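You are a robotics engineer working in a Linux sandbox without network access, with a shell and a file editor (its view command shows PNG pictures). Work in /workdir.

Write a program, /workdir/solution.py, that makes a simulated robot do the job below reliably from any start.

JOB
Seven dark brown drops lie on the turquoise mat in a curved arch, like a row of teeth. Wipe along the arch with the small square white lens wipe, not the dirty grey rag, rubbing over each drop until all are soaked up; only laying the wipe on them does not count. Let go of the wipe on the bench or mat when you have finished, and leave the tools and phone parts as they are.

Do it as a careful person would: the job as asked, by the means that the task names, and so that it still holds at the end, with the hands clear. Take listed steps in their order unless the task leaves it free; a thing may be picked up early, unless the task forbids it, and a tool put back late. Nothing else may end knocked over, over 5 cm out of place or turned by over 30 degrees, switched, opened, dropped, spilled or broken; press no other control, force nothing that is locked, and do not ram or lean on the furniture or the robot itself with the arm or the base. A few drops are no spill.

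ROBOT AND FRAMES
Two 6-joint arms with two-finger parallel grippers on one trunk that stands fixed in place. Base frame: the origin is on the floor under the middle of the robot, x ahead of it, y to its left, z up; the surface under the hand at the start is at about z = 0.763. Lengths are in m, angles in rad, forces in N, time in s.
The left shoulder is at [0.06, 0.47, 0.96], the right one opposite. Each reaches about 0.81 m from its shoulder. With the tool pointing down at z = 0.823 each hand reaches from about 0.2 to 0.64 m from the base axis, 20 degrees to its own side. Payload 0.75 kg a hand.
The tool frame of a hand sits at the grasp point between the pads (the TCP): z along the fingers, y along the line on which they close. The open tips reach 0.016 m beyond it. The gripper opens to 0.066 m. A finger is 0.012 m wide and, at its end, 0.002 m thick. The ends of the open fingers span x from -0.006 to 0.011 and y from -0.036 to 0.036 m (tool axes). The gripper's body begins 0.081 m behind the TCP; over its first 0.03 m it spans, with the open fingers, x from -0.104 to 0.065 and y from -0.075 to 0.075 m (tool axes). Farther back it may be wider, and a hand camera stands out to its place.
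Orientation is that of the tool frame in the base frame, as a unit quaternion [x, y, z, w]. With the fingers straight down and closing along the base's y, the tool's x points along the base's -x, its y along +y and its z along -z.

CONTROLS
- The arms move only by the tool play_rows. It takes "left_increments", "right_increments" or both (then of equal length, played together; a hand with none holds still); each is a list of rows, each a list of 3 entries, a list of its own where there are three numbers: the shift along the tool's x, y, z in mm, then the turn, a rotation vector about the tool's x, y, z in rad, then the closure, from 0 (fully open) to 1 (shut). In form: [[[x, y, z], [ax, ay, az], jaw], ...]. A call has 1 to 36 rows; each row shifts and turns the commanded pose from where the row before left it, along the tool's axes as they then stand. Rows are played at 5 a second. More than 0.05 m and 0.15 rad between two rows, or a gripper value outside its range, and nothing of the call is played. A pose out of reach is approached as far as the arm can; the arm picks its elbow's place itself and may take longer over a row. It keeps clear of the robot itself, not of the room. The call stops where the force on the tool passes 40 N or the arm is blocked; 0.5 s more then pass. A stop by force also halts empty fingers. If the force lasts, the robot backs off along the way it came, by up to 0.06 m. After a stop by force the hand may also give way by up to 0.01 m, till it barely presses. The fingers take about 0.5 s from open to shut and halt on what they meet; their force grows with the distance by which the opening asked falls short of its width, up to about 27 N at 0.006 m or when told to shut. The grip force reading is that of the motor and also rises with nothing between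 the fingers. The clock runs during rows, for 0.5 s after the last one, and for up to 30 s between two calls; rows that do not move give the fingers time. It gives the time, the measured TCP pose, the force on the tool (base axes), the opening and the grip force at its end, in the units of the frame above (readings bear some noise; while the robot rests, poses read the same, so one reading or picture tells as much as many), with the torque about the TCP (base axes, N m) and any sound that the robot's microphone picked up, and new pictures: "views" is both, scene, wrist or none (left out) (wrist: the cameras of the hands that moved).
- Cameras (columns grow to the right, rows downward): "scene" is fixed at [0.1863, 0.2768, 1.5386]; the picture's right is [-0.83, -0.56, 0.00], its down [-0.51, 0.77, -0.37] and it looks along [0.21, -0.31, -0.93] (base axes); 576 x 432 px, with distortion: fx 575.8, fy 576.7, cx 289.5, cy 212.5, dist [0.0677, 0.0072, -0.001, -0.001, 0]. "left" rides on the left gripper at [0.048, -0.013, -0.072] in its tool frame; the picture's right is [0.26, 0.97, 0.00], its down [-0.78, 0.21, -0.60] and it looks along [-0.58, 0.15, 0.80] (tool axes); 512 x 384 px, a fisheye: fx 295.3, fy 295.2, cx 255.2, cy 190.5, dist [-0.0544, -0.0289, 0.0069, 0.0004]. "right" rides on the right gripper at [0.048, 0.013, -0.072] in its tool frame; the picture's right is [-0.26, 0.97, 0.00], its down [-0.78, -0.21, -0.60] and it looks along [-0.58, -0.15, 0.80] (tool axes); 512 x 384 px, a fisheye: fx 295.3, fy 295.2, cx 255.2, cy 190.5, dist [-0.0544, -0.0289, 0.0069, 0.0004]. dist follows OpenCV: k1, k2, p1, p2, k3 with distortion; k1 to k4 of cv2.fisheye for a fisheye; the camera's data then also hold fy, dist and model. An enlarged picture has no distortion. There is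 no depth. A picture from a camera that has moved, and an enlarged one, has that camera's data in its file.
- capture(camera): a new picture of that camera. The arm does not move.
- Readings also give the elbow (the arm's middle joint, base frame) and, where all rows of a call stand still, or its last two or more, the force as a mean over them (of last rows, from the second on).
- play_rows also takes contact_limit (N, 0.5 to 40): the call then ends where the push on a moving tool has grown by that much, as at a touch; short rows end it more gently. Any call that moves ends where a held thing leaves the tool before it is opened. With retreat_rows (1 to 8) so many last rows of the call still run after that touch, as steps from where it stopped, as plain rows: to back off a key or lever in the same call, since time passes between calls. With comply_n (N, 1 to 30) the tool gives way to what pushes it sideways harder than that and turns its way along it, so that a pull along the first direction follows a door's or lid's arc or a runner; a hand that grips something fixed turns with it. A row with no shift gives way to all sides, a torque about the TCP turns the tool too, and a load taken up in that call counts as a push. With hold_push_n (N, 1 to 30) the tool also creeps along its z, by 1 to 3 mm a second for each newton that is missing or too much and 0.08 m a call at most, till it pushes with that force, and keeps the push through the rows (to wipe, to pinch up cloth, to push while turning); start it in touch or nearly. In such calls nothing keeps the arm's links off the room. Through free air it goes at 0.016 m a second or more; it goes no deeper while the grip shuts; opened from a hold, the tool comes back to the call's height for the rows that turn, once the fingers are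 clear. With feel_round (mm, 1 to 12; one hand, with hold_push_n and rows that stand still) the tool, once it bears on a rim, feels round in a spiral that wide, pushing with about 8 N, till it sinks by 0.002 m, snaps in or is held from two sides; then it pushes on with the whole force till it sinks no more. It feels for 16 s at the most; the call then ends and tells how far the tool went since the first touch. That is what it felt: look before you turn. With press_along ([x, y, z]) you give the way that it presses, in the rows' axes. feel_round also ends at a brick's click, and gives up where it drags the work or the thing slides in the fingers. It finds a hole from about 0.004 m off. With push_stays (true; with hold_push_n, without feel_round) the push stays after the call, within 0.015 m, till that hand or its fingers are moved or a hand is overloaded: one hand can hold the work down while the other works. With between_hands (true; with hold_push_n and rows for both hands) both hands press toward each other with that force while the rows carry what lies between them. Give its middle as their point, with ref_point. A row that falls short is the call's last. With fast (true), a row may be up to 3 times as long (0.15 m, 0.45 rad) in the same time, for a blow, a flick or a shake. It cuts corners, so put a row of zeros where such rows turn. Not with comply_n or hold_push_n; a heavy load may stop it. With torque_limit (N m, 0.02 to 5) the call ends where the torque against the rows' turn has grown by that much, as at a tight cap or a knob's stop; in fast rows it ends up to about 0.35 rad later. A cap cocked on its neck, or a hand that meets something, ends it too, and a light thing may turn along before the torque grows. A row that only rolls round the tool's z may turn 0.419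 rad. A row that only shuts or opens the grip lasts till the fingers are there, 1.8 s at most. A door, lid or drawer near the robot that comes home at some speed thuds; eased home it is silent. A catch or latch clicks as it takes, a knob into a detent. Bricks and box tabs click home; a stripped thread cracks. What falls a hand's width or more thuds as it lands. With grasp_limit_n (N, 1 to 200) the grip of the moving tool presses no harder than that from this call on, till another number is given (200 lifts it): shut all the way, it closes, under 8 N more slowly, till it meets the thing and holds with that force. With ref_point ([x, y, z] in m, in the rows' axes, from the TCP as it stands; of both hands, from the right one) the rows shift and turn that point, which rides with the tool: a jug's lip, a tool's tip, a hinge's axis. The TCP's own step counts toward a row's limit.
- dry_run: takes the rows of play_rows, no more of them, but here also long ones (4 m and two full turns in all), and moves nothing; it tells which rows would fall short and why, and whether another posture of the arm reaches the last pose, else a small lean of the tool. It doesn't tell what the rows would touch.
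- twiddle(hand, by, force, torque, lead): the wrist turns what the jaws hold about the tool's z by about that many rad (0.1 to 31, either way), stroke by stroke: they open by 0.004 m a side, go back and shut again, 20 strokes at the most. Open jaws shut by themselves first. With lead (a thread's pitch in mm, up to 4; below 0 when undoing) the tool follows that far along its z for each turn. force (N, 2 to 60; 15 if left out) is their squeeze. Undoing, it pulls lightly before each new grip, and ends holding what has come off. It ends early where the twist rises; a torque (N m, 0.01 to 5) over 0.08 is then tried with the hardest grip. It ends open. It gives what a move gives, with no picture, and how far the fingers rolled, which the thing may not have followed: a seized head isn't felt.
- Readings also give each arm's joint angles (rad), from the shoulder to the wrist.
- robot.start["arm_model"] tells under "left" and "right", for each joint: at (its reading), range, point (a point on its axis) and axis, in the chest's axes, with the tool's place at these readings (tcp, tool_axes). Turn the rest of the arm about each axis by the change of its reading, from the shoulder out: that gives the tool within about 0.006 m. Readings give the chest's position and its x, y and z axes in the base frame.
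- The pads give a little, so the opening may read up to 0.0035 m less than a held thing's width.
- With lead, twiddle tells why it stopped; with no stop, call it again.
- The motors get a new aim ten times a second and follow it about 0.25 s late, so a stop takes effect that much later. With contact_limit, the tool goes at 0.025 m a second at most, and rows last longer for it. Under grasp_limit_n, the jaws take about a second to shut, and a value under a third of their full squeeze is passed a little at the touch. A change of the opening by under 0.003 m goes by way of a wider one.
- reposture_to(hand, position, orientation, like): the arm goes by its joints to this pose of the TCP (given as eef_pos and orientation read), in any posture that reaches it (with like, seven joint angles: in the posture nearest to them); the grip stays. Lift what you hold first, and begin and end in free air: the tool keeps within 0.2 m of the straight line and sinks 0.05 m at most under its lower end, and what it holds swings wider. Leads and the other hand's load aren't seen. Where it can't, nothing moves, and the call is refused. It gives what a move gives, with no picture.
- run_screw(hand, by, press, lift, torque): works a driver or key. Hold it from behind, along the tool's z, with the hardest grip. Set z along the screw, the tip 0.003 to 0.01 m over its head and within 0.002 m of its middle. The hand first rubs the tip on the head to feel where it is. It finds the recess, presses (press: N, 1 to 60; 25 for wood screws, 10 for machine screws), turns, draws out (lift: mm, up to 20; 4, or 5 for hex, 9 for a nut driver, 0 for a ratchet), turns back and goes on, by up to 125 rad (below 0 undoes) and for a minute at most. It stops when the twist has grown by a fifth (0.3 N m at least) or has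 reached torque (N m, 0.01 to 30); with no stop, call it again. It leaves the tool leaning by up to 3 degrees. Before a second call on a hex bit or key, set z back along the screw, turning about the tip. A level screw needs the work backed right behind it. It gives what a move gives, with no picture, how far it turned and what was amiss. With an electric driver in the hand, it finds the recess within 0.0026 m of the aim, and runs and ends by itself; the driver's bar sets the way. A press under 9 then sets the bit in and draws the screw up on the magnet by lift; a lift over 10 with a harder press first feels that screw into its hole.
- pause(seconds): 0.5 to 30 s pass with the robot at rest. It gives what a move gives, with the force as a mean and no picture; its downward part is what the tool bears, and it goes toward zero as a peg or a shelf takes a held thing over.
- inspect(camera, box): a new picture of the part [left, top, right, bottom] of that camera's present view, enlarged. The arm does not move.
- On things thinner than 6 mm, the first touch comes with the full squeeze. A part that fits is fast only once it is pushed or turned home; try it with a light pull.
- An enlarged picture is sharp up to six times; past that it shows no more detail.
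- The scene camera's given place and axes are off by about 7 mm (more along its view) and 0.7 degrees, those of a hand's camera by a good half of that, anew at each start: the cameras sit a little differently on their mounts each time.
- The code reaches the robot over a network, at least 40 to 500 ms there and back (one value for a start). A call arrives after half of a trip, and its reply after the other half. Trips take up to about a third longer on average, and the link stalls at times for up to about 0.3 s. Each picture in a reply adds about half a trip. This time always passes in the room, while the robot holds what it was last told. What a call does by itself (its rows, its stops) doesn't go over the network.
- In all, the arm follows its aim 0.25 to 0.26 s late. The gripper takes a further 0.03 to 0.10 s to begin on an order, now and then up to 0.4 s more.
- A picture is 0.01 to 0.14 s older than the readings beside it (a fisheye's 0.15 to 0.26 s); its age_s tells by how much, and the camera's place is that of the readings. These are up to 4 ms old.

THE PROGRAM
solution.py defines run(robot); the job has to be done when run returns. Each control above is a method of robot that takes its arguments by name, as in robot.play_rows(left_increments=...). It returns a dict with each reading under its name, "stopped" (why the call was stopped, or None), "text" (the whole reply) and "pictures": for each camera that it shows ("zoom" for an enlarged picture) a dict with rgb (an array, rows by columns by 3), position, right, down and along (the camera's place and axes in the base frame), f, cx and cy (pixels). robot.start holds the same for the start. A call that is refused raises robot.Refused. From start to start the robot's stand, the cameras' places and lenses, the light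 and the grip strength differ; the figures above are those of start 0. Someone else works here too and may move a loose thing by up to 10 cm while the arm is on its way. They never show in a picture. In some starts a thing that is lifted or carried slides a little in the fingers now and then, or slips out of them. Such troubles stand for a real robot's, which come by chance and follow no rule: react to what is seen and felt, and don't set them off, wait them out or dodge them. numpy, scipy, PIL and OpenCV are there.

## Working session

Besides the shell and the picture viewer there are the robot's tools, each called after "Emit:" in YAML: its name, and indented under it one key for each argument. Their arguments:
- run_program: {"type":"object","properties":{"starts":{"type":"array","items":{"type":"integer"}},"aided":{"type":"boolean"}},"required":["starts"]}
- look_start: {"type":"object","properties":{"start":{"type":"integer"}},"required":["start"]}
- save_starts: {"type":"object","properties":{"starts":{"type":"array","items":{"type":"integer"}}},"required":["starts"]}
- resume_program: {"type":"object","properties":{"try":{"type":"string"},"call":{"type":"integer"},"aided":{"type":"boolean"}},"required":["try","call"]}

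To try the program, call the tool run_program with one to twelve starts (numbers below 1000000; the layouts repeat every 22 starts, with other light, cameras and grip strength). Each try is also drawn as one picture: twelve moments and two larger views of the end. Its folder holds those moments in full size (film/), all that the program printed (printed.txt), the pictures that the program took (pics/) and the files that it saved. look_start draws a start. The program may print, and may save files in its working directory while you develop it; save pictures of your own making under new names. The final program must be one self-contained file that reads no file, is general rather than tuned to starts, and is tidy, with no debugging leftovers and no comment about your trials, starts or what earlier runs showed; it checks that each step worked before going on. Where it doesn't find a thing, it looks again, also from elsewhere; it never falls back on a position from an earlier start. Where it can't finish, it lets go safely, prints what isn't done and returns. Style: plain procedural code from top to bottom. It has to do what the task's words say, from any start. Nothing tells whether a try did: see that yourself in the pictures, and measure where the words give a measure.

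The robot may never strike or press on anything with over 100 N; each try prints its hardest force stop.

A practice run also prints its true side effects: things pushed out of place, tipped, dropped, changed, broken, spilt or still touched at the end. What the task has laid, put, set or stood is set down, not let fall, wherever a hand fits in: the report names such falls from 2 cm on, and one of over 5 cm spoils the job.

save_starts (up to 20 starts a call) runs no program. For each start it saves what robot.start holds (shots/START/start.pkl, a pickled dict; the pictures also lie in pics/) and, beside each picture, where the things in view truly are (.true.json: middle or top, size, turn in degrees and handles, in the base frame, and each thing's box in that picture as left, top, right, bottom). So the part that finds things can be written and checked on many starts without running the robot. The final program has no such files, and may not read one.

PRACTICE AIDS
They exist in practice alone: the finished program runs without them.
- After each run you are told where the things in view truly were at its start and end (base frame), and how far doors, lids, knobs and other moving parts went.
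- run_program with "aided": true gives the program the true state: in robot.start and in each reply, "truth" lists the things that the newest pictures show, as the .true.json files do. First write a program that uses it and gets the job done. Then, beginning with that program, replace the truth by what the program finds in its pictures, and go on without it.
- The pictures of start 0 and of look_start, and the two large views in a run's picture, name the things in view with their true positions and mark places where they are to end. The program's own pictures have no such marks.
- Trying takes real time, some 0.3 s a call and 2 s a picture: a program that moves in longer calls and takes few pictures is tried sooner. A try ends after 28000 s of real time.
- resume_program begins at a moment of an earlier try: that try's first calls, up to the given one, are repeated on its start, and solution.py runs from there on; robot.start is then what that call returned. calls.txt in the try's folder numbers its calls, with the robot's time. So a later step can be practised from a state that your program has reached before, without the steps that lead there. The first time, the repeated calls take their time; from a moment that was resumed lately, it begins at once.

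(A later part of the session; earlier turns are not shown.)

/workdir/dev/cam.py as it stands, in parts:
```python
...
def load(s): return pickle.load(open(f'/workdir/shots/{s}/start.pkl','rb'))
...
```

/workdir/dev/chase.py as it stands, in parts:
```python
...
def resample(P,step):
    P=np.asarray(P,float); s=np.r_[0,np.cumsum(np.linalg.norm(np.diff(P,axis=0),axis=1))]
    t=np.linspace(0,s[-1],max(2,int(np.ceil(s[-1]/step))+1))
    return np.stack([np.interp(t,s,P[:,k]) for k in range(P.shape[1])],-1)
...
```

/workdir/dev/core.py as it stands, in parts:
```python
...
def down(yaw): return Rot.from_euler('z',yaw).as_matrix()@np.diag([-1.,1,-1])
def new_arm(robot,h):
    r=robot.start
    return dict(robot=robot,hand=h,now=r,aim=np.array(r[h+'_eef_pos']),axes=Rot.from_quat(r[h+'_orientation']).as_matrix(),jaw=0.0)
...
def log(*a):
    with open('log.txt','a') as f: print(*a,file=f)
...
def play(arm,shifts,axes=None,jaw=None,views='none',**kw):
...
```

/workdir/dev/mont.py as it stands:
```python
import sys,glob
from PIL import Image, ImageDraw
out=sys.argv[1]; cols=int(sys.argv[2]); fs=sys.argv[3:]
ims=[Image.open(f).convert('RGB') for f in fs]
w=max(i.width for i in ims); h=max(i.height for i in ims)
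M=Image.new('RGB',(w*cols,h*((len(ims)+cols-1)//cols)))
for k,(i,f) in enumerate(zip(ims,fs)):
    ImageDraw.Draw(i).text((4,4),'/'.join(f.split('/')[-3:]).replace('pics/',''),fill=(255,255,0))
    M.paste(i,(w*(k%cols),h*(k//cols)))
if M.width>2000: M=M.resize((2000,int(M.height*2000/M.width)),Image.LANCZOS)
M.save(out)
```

View /tmp/m.png

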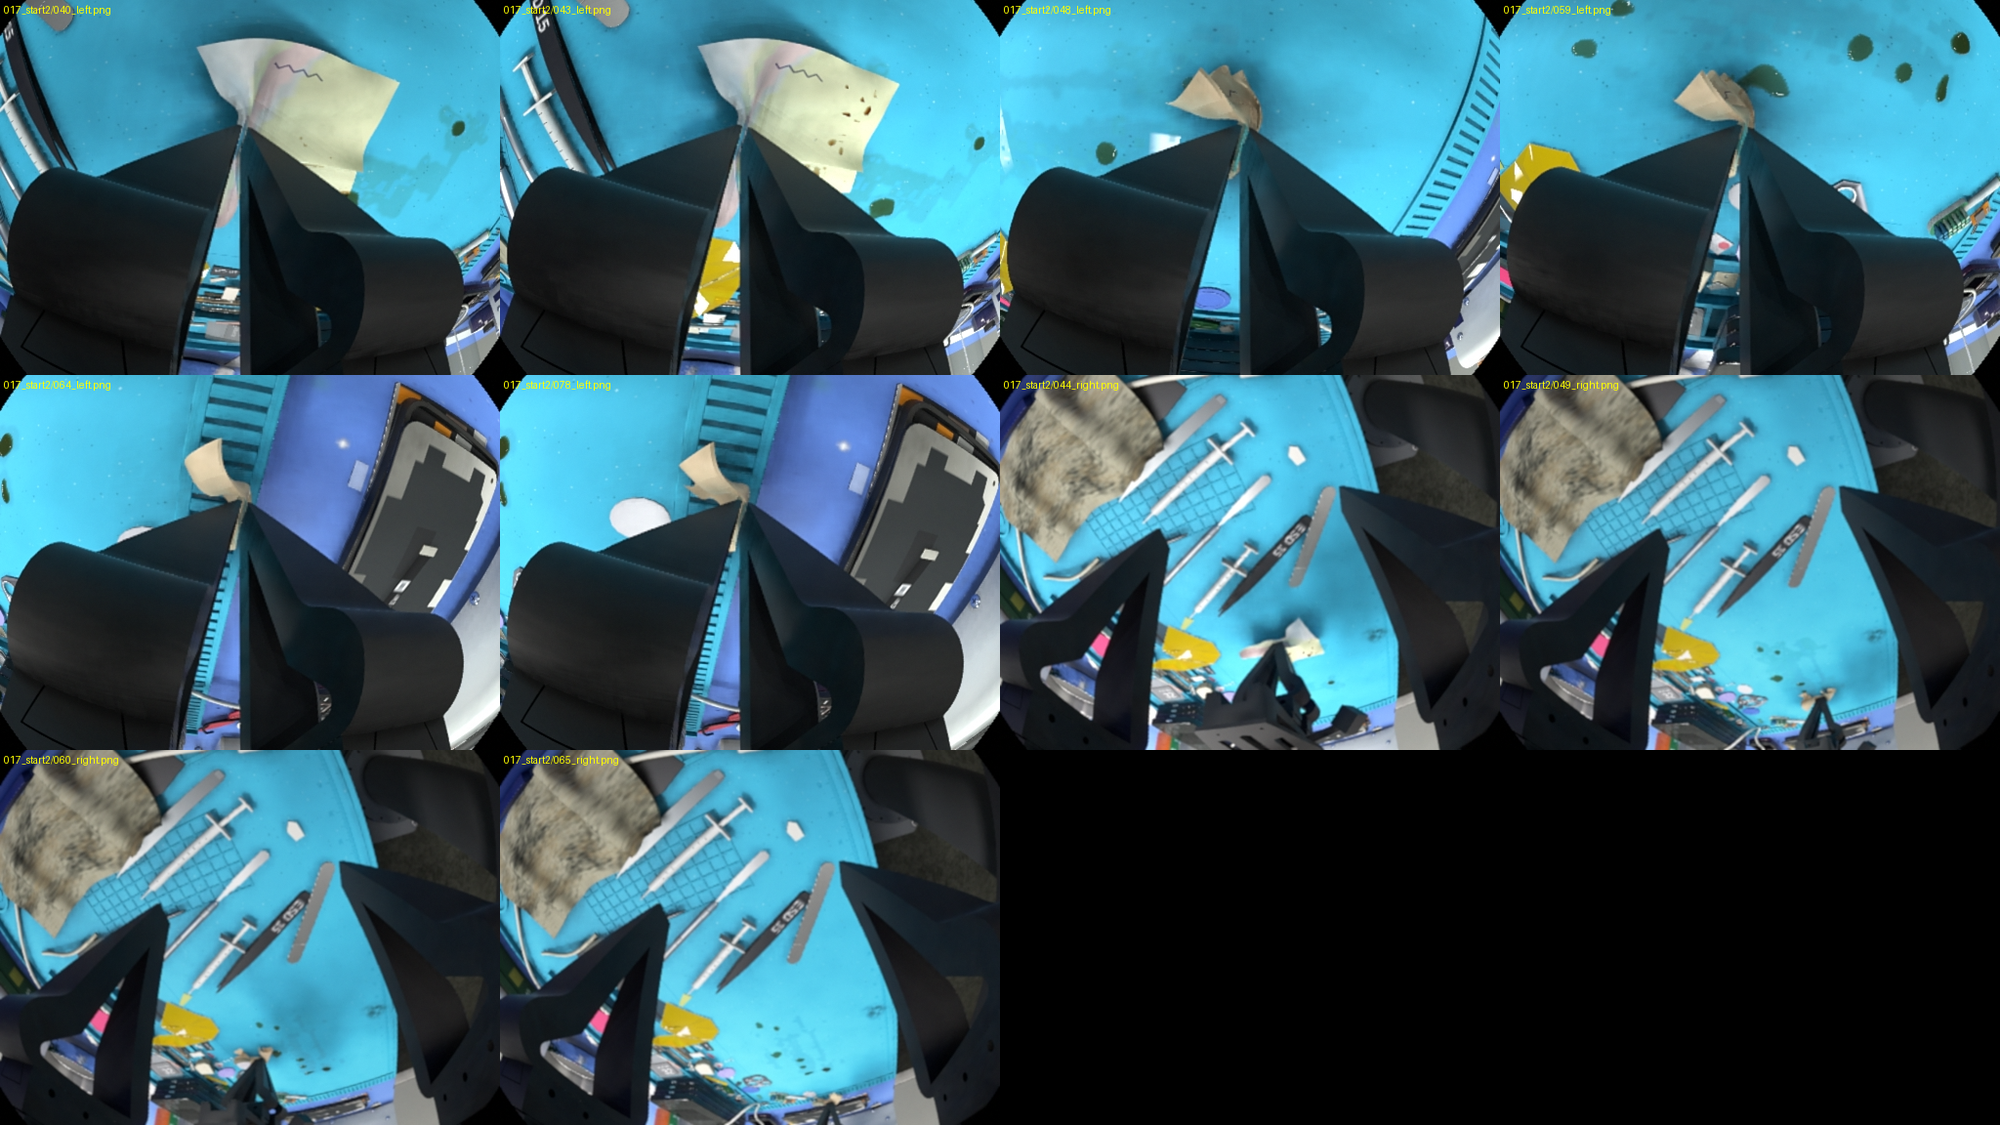

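View /tmp/m2.png

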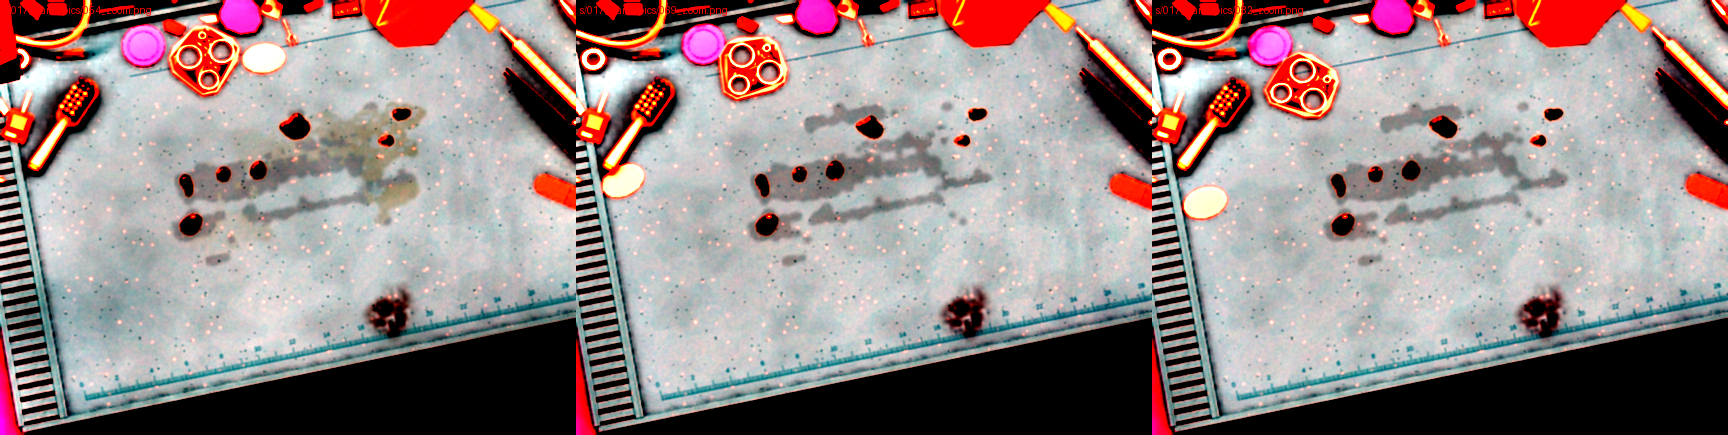

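```bash
cd /workdir; sed -n 30,45p runs/017_start2/calls.txt; cat runs/017_start2/log.txt | cut -c1-250 | head -5; cat runs/017_start2/printed.txt; ls runs/017_start2/ runs/017_start2/pics
```

```text
30 37.1 s inspect
31 39.0 s play_rows
32 39.2 s inspect
33 39.6 s capture
34 42.0 s play_rows
35 42.3 s capture
36 42.6 s capture
37 50.6 s play_rows
38 52.2 s play_rows
39 52.4 s capture
40 52.8 s capture
41 55.4 s play_rows
42 57.1 s play_rows
43 57.4 s capture
44 57.7 s inspect
45 61.0 s play_rows
drag t 42.0 p [0.4182 0.0301 0.7944] aim-p [-68.2  29.9  -1.9] F [-17.7, 25.1, 1.9] open 0.0017 g 4.5 stop None
drag t 52.2 p [0.412  0.1858 0.782 ] aim-p [-62.   34.2  10.5] F [14.7, -12.8, -7.5] open 0.0017 g 4.6 stop None
SURVEY U t 57.1 vol 203 [[57, 80, 0.398, 0.184], [54, 131, 0.444, 0.113], [25, 162, 0.483, 0.234], [21, 40, 0.423, 0.182], [18, 45, 0.423, 0.14], [13, 31, 0.425, 0.16], [9, 28, 0.44, 0.051], [7, 18, 0.426, 0.063]]
drag t 78.8 p [0.4194 0.2939 0.791 ] aim-p [-49.4 -43.9  -1.5] F [14.8, -8.0, -6.5] open 0.0017 g 4.7 stop None
SURVEY back t 83.7 vol 188 [[59, 80, 0.398, 0.184], [33, 90, 0.444, 0.114], [25, 165, 0.484, 0.234], [23, 40, 0.423, 0.182], [20, 50, 0.423, 0.139], [13, 30, 0.424, 0.16], [9, 29, 0.44, 0.052], [7, 17, 0.426, 0.063]]
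runs/017_start2/:
calls.txt
film
film.png
log.txt
pics
printed.txt
solution.py

runs/017_start2/pics:
039_zoom.json
039_zoom.png
040_left.json
040_left.png
043_left.json
043_left.png
044_right.json
044_right.png
048_left.json
048_left.png
049_right.json
049_right.png
053_scene.json
053_scene.png
054_zoom.json
054_zoom.png
059_left.json
059_left.png
060_right.json
060_right.png
064_left.json
064_left.png
065_right.json
065_right.png
069_zoom.json
069_zoom.png
078_left.json
078_left.png
082_zoom.json
082_zoom.png
```

```bash
cd /workdir; cat > dev/e12.py <<'E'
def run(robot):
    L=new_arm(robot,'left'); L['jaw']=1.0; L['aim']+=[-0.0019,-0.0043,-0.0018]; L['axes']=down(0); z=0.7925
    robot.capture(camera='left')
    R=resample([L['aim'],*[[*p,z] for p in [(0.416,0.025),(0.405,0.01),(0.385,0.003),(0.365,0.01),(0.352,0.03),(0.35,0.06)]]],0.004); d=list(np.diff(R,axis=0))
    log(len(d))
    for i in range(0,len(d),36):
        r=play(L,d[i:i+36]); log(r['text']); log([k for k in r])
E
cat dev/core.py dev/exp.py dev/chase.py dev/e12.py > solution.py
```

```text
(no output)
```

Emit:
resume_program:
  try: "009_start2"
  call: 32

```text
start 2: the program ran to its end; ended at 42 s after 2 calls; force stops 0; side effects: wipe is still touched; picture: runs/018_start2/film.png
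truly, at the start (base frame, m): lens wipe middle [0.39, 0.24, 0.764], its own corners [[0.365, 0.292, 0.767], [0.343, 0.206, 0.763], [0.415, 0.189, 0.764], [0.436, 0.274, 0.766]], 100% lying open; steel spatula middle [0.358, -0.054, 0.765], turned 54.0 degrees; new screen middle [0.443, 0.38, 0.769], turned -178.0 degrees; spray pump middle [0.635, 0.427, 0.924], slid to -0.0 (shut 0.0, open 0.006); open phone frame middle [0.435, 0.378, 0.765], turned 179.0 degrees; black tweezers arm middle [0.396, -0.049, 0.767], turned to 3.0 degrees (shut 3.0, open 0.0); backlight panel middle [0.427, 0.375, 0.761], turned -177.0 degrees; film tab middle [0.397, 0.336, 0.76], turned -90.0 degrees; black tweezers middle [0.403, -0.045, 0.764], turned 29.0 degrees; glue crumb middle [0.347, -0.119, 0.764], turned -90.0 degrees; glue syringe plunger middle [0.417, -0.058, 0.766], slid to 0.0 (shut 0.0, open 0.019); charging port flex middle [0.484, 0.266, 0.766], turned -118.0 degrees; contact strip middle [0.344, 0.427, 0.76], turned -90.0 degrees; contact strip middle [0.338, 0.429, 0.76], turned -90.0 degrees; glue syringe middle [0.449, -0.039, 0.766], turned -150.0 degrees; tape wad middle [0.341, 0.442, 0.761], turned -90.0 degrees
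truly, at the end (base frame, m): lens wipe middle [0.415, 0.047, 0.772], its own corners [[0.383, 0.085, 0.763], [0.389, 0.01, 0.772], [0.447, 0.014, 0.789], [0.439, 0.087, 0.763]], 71% lying open; glue syringe middle [0.449, -0.039, 0.766], turned -150.0 degrees; black tweezers arm middle [0.396, -0.049, 0.767], turned to 3.0 degrees (shut 3.0, open 0.0); tape scrap middle [0.49, -0.014, 0.763], turned -90.0 degrees; black tweezers middle [0.403, -0.045, 0.764], turned 29.0 degrees; glue syringe plunger middle [0.417, -0.058, 0.766], slid to 0.0 (shut 0.0, open 0.019); flux syringe plunger middle [0.387, -0.14, 0.766], slid to 0.0 (shut 0.0, open 0.019); crumpled tape middle [0.519, 0.019, 0.773], turned -91.0 degrees; glue crumb middle [0.347, -0.119, 0.764], turned -90.0 degrees; memory card middle [0.511, 0.066, 0.763], turned -90.0 degrees; steel spatula middle [0.358, -0.054, 0.765], turned 54.0 degrees; flux syringe middle [0.424, -0.129, 0.766], turned -164.0 degrees; steel tweezers arm middle [0.413, -0.158, 0.767], turned to 3.0 degrees (shut 3.0, open 0.0); glue tab middle [0.521, 0.062, 0.763], turned -90.0 degrees; steel tweezers middle [0.419, -0.156, 0.764], turned 16.0 degrees; steel spudger middle [0.442, -0.08, 0.766], turned 23.0 degrees
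truly, parts that move: spray pump slides from 0 (shut) to 6 (open) mm: -0 at the start, -0 to -0 on the way, -0 at the end; black tweezers arm turns from 3 (shut) to 0 (open) degrees: 3 at the start, 3 to 3 on the way, 3 at the end; glue syringe plunger slides from 0 (shut) to 19 (open) mm: 0 at the start, 0 to 0 on the way, 0 at the end; flux syringe plunger slides from 0 (shut) to 19 (open) mm: 0 at the start, 0 to 0 on the way, 0 at the end; steel tweezers arm turns from 3 (shut) to 0 (open) degrees: 3 at the start, 3 to 3 on the way, 3 at the end
```

```bash
cd /workdir; cat runs/018_start2/log.txt
```

```text
35
time: 42.0
left_eef_pos: [0.4183, 0.0301, 0.7945]
left_orientation: [-0.002, 1.0, 0.004, 0.002]
left_force: [-18.7, 24.8, 2.3]
left_torque: [-0.29, -0.2, -0.04]
left_opening: 0.0017
left_grasp_force: 4.4
left_joint angles: [0.89, 0.969, 0.0, 0.895, -0.007, 1.283, 0.895]
left_elbow: [0.2374, 0.2514, 1.0818]
left hand out of reach, approached as far as the arm can: row 8 (row 8: the arm would meet the other arm; short by 0.004 m and 0.0 rad)
right_eef_pos: [0.3707, -0.121, 0.8641]
right_orientation: [-0.641, 0.767, 0.003, 0.002]
right_force: [-1.8, -4.2, 1.5]
right_torque: [0.5, -0.14, -0.04]
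right_opening: 0.066
right_grasp_force: 0.2
right_joint angles: [0.841, 0.501, 0.0, 1.522, 0.005, 1.114, -0.555]
right_elbow: [0.1901, -0.3238, 1.1952]
left joints allow a turn about the tool's z of: [3.84, -2.094]
the left wrist leant on something, up to 4 N
chest position: [0.0001, -0.0, 0.9601]
chest axes: [[1.0, 0.0, 0.0], [0.0, 1.0, 0.0], [0.0, 0.0, 1.0]]
['stopped', 'text', 'time', 'left_eef_pos', 'left_orientation', 'left_force', 'left_torque', 'left_opening', 'left_grasp_force', 'left_joint angles', 'left_elbow', 'left hand out of reach, approached as far as the arm can', 'right_eef_pos', 'right_orientation', 'right_force', 'right_torque', 'right_opening', 'right_grasp_force', 'right_joint angles', 'right_elbow', "left joints allow a turn about the tool's z of", 'the left wrist leant on something, up to 4 N', 'chest position', 'chest axes', 'pictures']
```

```bash
cd /workdir; python3 - <<'E'
import pickle,json,numpy as np,glob
np.set_printoptions(precision=3,suppress=True,linewidth=200)
from scipy.spatial.transform import Rotation as R
for s in range(40):
    r=pickle.load(open(f'shots/{s}/start.pkl','rb'))
    t=json.load(open(glob.glob(f'shots/{s}/pics/*scene*.true.json')[0]))['things']
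    w=[x['centre'] for x in t if x['name']=='lens wipe']
    p=r['pictures']['scene']
    print(s,np.array(w[0][:2]) if w else None,'cam',np.array(p['position']),round(p['f']),'L',np.array(r['left_eef_pos']),'R',np.array(r['right_eef_pos']),np.array(r['right_orientation']),np.array(r['chest position']))
print(r['arm_model'])
E
```

```text
0 [0.39 0.19] cam [0.186 0.277 1.539] 576 L [0.38  0.297 0.945] R [ 0.348 -0.066  1.003] [-0.001  1.    -0.006 -0.003] [0.   0.   0.96]
1 [0.34 0.24] cam [0.027 0.309 1.564] 576 L [0.366 0.375 1.024] R [0.288 0.025 0.915] [-0.002  1.    -0.008 -0.003] [ 0.   -0.    0.96]
2 [0.39 0.24] cam [0.176 0.199 1.583] 576 L [0.413 0.357 1.012] R [0.29  0.002 0.992] [ 0.     1.    -0.006 -0.002] [ 0.   -0.    0.96]
3 [0.39 0.19] cam [0.314 0.16  1.561] 576 L [0.333 0.295 1.001] R [ 0.282 -0.062  0.917] [-0.001  1.    -0.01  -0.004] [0.   0.   0.96]
4 [0.34 0.24] cam [0.023 0.05  1.584] 572 L [0.342 0.466 1.038] R [0.29  0.    1.043] [-0.001  1.    -0.005 -0.003] [-0.   -0.    0.96]
5 [0.39 0.24] cam [0.136 0.23  1.597] 576 L [0.364 0.434 1.022] R [0.289 0.009 1.045] [-0.001  1.    -0.007 -0.003] [0.   0.   0.96]
6 [0.39 0.19] cam [0.205 0.208 1.639] 576 L [0.415 0.414 1.036] R [ 0.351 -0.043  0.962] [-0.001  1.    -0.006 -0.005] [-0.   -0.    0.96]
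7 [0.34 0.24] cam [-0.002  0.17   1.576] 576 L [0.38  0.447 0.956] R [ 0.29  -0.001  0.916] [-0.001  1.    -0.006 -0.002] [-0.    0.    0.96]
8 [0.39 0.24] cam [0.087 0.317 1.595] 555 L [0.371 0.456 1.047] R [0.289 0.009 1.045] [-0.001  1.    -0.007 -0.003] [-0.   -0.    0.96]
9 [0.39 0.19] cam [0.128 0.055 1.588] 576 L [0.442 0.339 1.009] R [ 0.35  -0.051  0.984] [ 0.003  1.    -0.006 -0.004] [-0.    0.    0.96]
10 [0.34 0.24] cam [0.315 0.374 1.609] 576 L [0.346 0.463 0.989] R [0.287 0.036 0.955] [-0.001  1.    -0.007 -0.004] [0.   0.   0.96]
11 [0.39 0.24] cam [0.123 0.22  1.589] 576 L [0.391 0.426 0.96 ] R [ 0.29  -0.     0.951] [-0.001  1.    -0.006 -0.003] [0.   0.   0.96]
12 [0.39 0.19] cam [0.075 0.148 1.55 ] 576 L [0.357 0.342 0.943] R [ 0.288 -0.033  0.917] [ 0.002  1.    -0.006 -0.003] [ 0.   -0.    0.96]
13 [0.34 0.24] cam [-0.028  0.146  1.588] 576 L [0.346 0.477 1.033] R [ 0.354 -0.004  0.992] [-0.001  1.    -0.007 -0.004] [-0.    0.    0.96]
14 [0.39 0.24] cam [0.075 0.201 1.592] 576 L [0.424 0.411 1.002] R [ 0.353 -0.029  0.967] [ 0.     1.    -0.007 -0.004] [0.   0.   0.96]
15 [0.34 0.24] cam [0.029 0.321 1.559] 576 L [0.306 0.4   0.954] R [0.285 0.04  0.941] [-0.001  1.    -0.01  -0.004] [0.   0.   0.96]
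16 [0.39 0.24] cam [0.151 0.093 1.603] 576 L [0.424 0.401 1.002] R [ 0.352 -0.03   0.955] [-0.001  1.    -0.005 -0.004] [ 0.   -0.    0.96]
17 [0.39 0.24] cam [0.21  0.266 1.598] 576 L [0.402 0.376 1.041] R [ 0.354 -0.006  0.989] [ 0.     1.    -0.007 -0.004] [0.   0.   0.96]
18 [0.39 0.24] cam [0.415 0.155 1.588] 576 L [0.344 0.395 0.984] R [ 0.289 -0.019  1.047] [-0.001  1.    -0.006 -0.003] [-0.    0.    0.96]
19 [0.39 0.24] cam [0.035 0.186 1.553] 576 L [0.353 0.409 0.983] R [0.288 0.016 0.915] [-0.001  1.    -0.011 -0.004] [-0.   -0.    0.96]
20 [0.39 0.24] cam [0.201 0.041 1.55 ] 576 L [0.353 0.323 0.998] R [0.287 0.028 0.915] [ 0.002  1.    -0.008 -0.004] [-0.    0.    0.96]
21 [0.39 0.24] cam [0.305 0.092 1.6  ] 576 L [0.381 0.434 0.964] R [ 0.289 -0.019  0.95 ] [ 0.     1.    -0.007 -0.002] [0.   0.   0.96]
22 [0.39 0.19] cam [0.248 0.122 1.632] 522 L [0.409 0.412 1.025] R [ 0.288 -0.036  1.037] [ 0.     1.    -0.007 -0.002] [-0.   -0.    0.96]
23 [0.34 0.24] cam [0.039 0.16  1.546] 576 L [0.343 0.339 0.969] R [0.287 0.029 0.953] [-0.001  1.    -0.007 -0.004] [0.   0.   0.96]
24 [0.39 0.24] cam [0.059 0.119 1.553] 576 L [0.309 0.397 1.017] R [0.29  0.005 1.04 ] [-0.001  1.    -0.006 -0.003] [-0.    0.    0.96]
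25 [0.39 0.19] cam [0.261 0.004 1.578] 494 L [0.404 0.318 1.02 ] R [ 0.288 -0.028  0.937] [ 0.003  1.    -0.007 -0.003] [-0.    0.    0.96]
26 [0.34 0.24] cam [0.145 0.251 1.578] 576 L [0.317 0.355 1.045] R [ 0.354 -0.006  0.978] [-0.001  1.    -0.006 -0.004] [0.   0.   0.96]
27 [0.39 0.24] cam [0.135 0.298 1.575] 576 L [0.315 0.401 1.045] R [ 0.289 -0.008  0.94 ] [ 0.     1.    -0.006 -0.004] [ 0.   -0.    0.96]
28 [0.39 0.19] cam [0.119 0.303 1.53 ] 576 L [0.402 0.303 0.957] R [ 0.354 -0.012  0.997] [-0.001  1.    -0.007 -0.004] [-0.   -0.    0.96]
29 [0.34 0.24] cam [0.091 0.167 1.604] 576 L [0.366 0.447 0.953] R [0.288 0.012 0.916] [-0.001  1.    -0.01  -0.005] [0.   0.   0.96]
30 [0.39 0.24] cam [0.506 0.397 1.558] 576 L [0.378 0.438 0.944] R [0.29  0.009 1.033] [-0.001  1.    -0.008 -0.003] [0.   0.   0.96]
31 [0.39 0.19] cam [0.011 0.156 1.538] 576 L [0.371 0.358 0.962] R [ 0.289 -0.017  1.046] [-0.001  1.    -0.006 -0.004] [ 0.   -0.    0.96]
32 [0.34 0.24] cam [0.178 0.228 1.59 ] 576 L [0.375 0.362 0.998] R [0.289 0.01  1.044] [-0.002  1.    -0.006 -0.004] [-0.    0.    0.96]
33 [0.39 0.24] cam [0.153 0.051 1.566] 545 L [0.385 0.384 1.021] R [0.288 0.014 0.915] [-0.001  1.    -0.007 -0.004] [ 0.   -0.    0.96]
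34 [0.39 0.19] cam [0.345 0.146 1.559] 576 L [0.356 0.282 1.011] R [ 0.285 -0.052  1.011] [-0.001  1.    -0.006 -0.002] [0.   0.   0.96]
35 [0.34 0.24] cam [0.132 0.263 1.591] 576 L [0.345 0.382 1.028] R [ 0.29  -0.009  0.948] [-0.001  1.    -0.006 -0.002] [ 0.   -0.    0.96]
36 [0.39 0.24] cam [0.328 0.312 1.604] 576 L [0.385 0.426 0.996] R [0.288 0.011 0.916] [-0.001  1.    -0.01  -0.003] [ 0.   -0.    0.96]
37 [0.34 0.24] cam [0.085 0.064 1.609] 497 L [0.4   0.439 1.029] R [ 0.289 -0.002  0.974] [ 0.     1.    -0.006 -0.003] [ 0.   -0.    0.96]
38 [0.39 0.24] cam [0.083 0.174 1.558] 576 L [0.419 0.371 0.987] R [0.288 0.017 0.916] [-0.001  1.    -0.008 -0.004] [0.   0.   0.96]
39 [0.39 0.24] cam [0.171 0.114 1.59 ] 576 L [0.428 0.388 0.945] R [ 0.352 -0.032  0.981] [-0.001  1.    -0.006 -0.004] [-0.    0.    0.96]
{'left': {'at': [0.21991, 0.1302, 0.0, 1.79647, 0.00122, 1.22574, 0.21764], 'range': [[-3.05433, 3.05433], [-1.81514, 1.22173], [0.0, 0.0], [0.03491, 3.10669], [-3.05433, 3.05433], [-1.8326, 2.19911], [-3.05433, 3.05433]], 'point': [[0.06, 0.47, -0.0481], [0.06, 0.47, 0.0], [0.06, 0.47, 0.0], [0.1557, 0.4486, 0.2897], [0.3386, 0.4077, 0.22], [0.4301, 0.3872, 0.1852], [0.4289, 0.3874, 0.0805]], 'axis': [[0.0, 0.0, -1.0], [0.2182, 0.9759, 0.0], [0.0, 0.0, 0.0], [0.2182, 0.9759, 0.0], [-0.9147, 0.2046, 0.3484], [0.2178, 0.976, -0.0012], [0.0108, -0.0012, 0.9999]], 'slides': [False, False, False, False, False, False, False], 'tcp': [0.428, 0.3875, -0.0145], 'tool_axes': [[-0.9999, 0.0012, 0.01], [0.0012, 1.0, 0.0012], [-0.01, 0.0012, -0.9999]]}, 'right': {'at': [0.98192, 0.65677, 0.0, 0.84875, -0.00035, 1.65056, 0.97983], 'range': [[-3.05433, 3.05433], [-1.81514, 1.22173], [0.0, 0.0], [0.03491, 3.10669], [-3.05433, 3.05433], [-1.8326, 2.19911], [-3.05433, 3.05433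]], 'point': [[0.06, -0.47, -0.048], [0.06, -0.47, 0.0], [0.06, -0.47, 0.0], [0.1879, -0.2785, 0.2012], [0.2988, -0.1125, 0.2143], [0.3542, -0.0295, 0.2208], [0.3534, -0.0308, 0.1161]], 'axis': [[0.0, 0.0, 1.0], [-0.8316, 0.5554, 0.0], [0.0, 0.0, 0.0], [-0.8316, 0.5554, 0.0], [0.5542, 0.8298, 0.0652], [-0.8316, 0.5554, -0.0004], [-0.0078, -0.0123, -0.9999]], 'slides': [False, False, False, False, False, False, False], 'tcp': [0.3527, -0.032, 0.0211], 'tool_axes': [[-1.0, -0.0014, 0.007], [-0.0015, 0.9999, -0.0123], [-0.007, -0.0123, -0.9999]]}}
```

View /workdir/runs/017_start2/film.png

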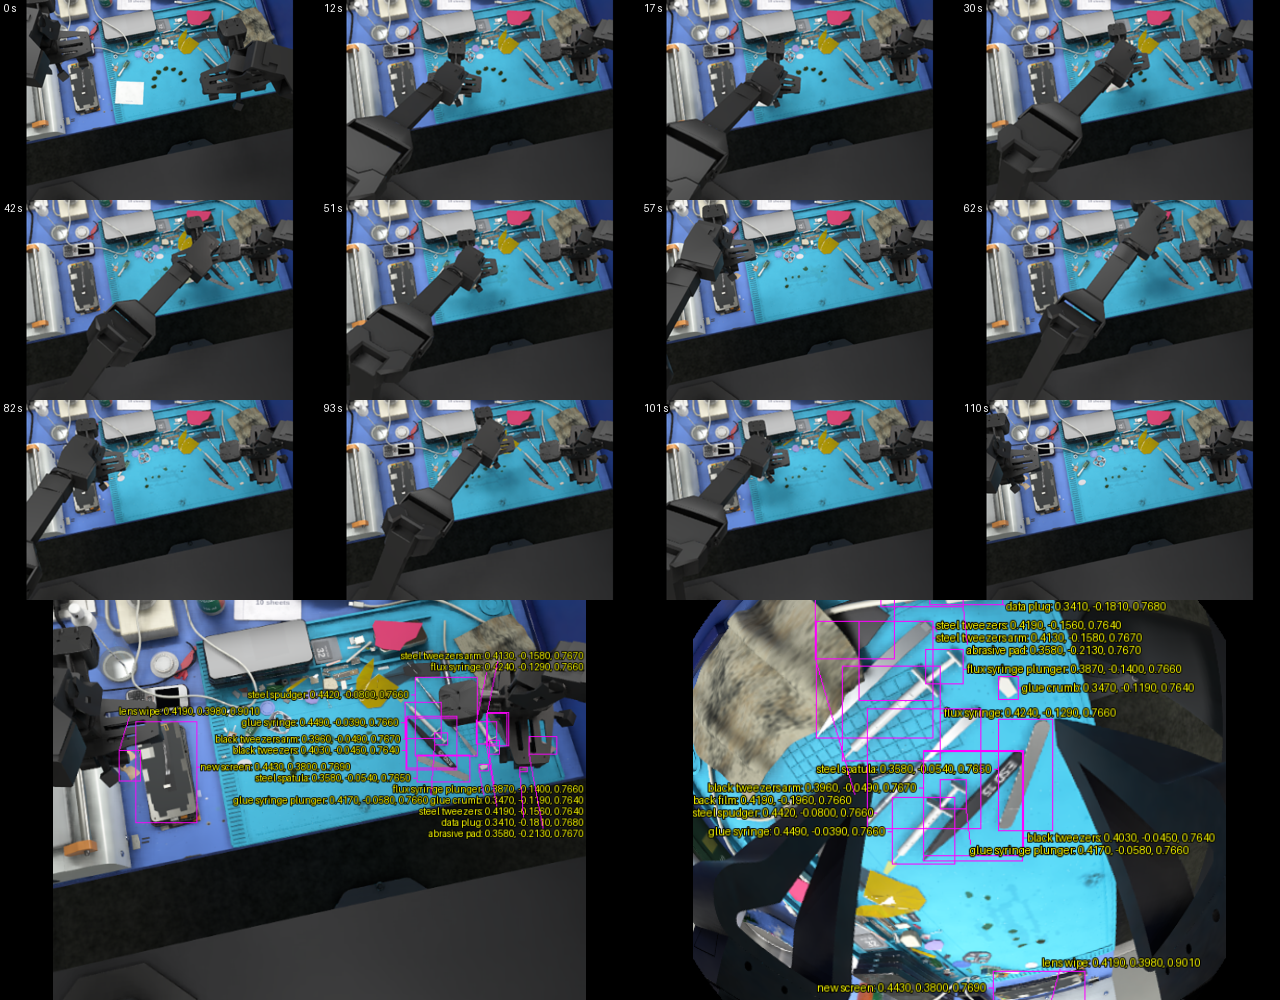

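```bash
cd /workdir; grep -v "^ *wipe" runs/015_start7/log.txt | head -24 | cut -c1-170; python3 dev/mont.py /tmp/m.png 3 shots/{10,30,25,37,31,18}/pics/*scene.png
```

```text
variant 2
R t 4.3 p [ 0.3211 -0.119   0.8705] aim-p [  0.3  -3.3 -10.5] F [1.8, 3.6, 6.7] open 0.0659 g 0.1 stop None
touch t 14.1 p [0.3509 0.2392 0.7812] aim-p [-4.2 -0.2  8.2] F [1.2, 0.5, 12.0] open 0.0501 g 0.5 stop None
close t 20.0 p [0.3508 0.2386 0.7798] aim-p [-4.1  0.4  9.6] F [-1.3, 1.6, 10.1] open 0.0017 g 2.4 stop None
lift t 21.6 p [0.3429 0.2449 0.802 ] aim-p [ 3.8 -5.9  7. ] F [-2.4, 1.9, -9.5] open 0.001 g 0.0 stop None
PINCHED 0
touch t 33.3 p [0.3262 0.1657 0.7796] aim-p [-3.8 -2.   3.7] F [-0.7, 0.2, 4.8] open 0.001 g 0.0 stop None
stroke err [8.3 5.8] t 40.3 p [0.3406 0.0668 0.7787] aim-p [-19.9  -8.5   4.6] F [17.9, -11.1, 4.4] open 0.0004 g 0.0 stop None
stroke err [1.7 5.4] t 48.1 p [0.3278 0.171  0.7788] aim-p [-13.3  -2.4   4.5] F [14.2, -10.4, 0.9] open 0.0 g 17.4 stop None
lift t 50.8 p [0.3131 0.1767 0.8235] aim-p [ 1.4 -8.1  5.5] F [-0.7, 2.0, -8.9] open 0.0 g 17.3 stop None
away t 53.1 p [0.323  0.3593 0.9249] aim-p [-3.   0.7 -4.9] F [12.5, -6.2, -1.5] open 0.0 g 17.4 stop None
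touch t 66.6 p [0.3958 0.1122 0.7786] aim-p [-4.3 -3.   2.9] F [1.5, -0.4, 9.2] open 0.0 g 17.3 stop None
stroke err [ 4.9 -3.5] t 79.8 p [0.4049 0.1092 0.7786] aim-p [-4.2 -8.5  2.9] F [-13.1, 17.6, 6.6] open 0.0 g 17.5 stop None
stroke err [ 3.7 -5. ] t 91.2 p [0.3957 0.1077 0.7786] aim-p [-3.  -7.   2.9] F [-11.5, 13.4, 2.2] open 0.0 g 17.4 stop None
stroke err [ 6.7 -1.7] t 100.8 p [0.3907 0.111  0.7789] aim-p [ -5.8 -10.3   2.6] F [-10.9, 17.9, 7.2] open 0.0 g 17.6 stop None
lift t 103.3 p [0.3833 0.1106 0.8175] aim-p [ 1.6 -9.9 11.5] F [-1.2, 1.6, -8.0] open 0.0 g 16.9 stop None
away t 106.1 p [0.3223 0.3581 0.9238] aim-p [-2.3  1.9 -3.8] F [9.8, -4.8, -1.9] open 0.0 g 17.5 stop None
touch t 119.6 p [0.3946 0.1119 0.7785] aim-p [-3.7 -3.3  1.6] F [-4.2, 3.9, 8.3] open 0.0 g 17.3 stop None
stroke err [-1.9  5. ] t 132.9 p [0.3981 0.1177 0.7787] aim-p [2.6 7.  1.4] F [9.9, -19.5, 1.1] open 0.0 g 17.4 stop None
stroke err [-1.7  4. ] t 144.3 p [0.3903 0.1167 0.7787] aim-p [2.4 7.9 1.4] F [9.0, -19.6, 2.6] open 0.0 g 17.2 stop None
stroke err [-1.5  3.2] t 153.8 p [0.3825 0.1159 0.7787] aim-p [2.4 8.7 1.4] F [9.7, -20.1, 2.1] open 0.0 g 17.3 stop None
lift t 156.4 p [0.3819 0.1316 0.8194] aim-p [ 3.  -7.   9.6] F [-1.7, 1.9, -7.8] open 0.0 g 17.3 stop None
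away t 159.0 p [0.3218 0.3603 0.9258] aim-p [-1.8 -0.3 -5.8] F [11.3, -5.4, -1.3] open 0.0 g 17.5 stop None
touch t 172.5 p [0.3958 0.1136 0.7785] aim-p [-4.6 -4.6  0.7] F [1.0, -0.3, 5.8] open 0.0 g 17.2 stop None
```

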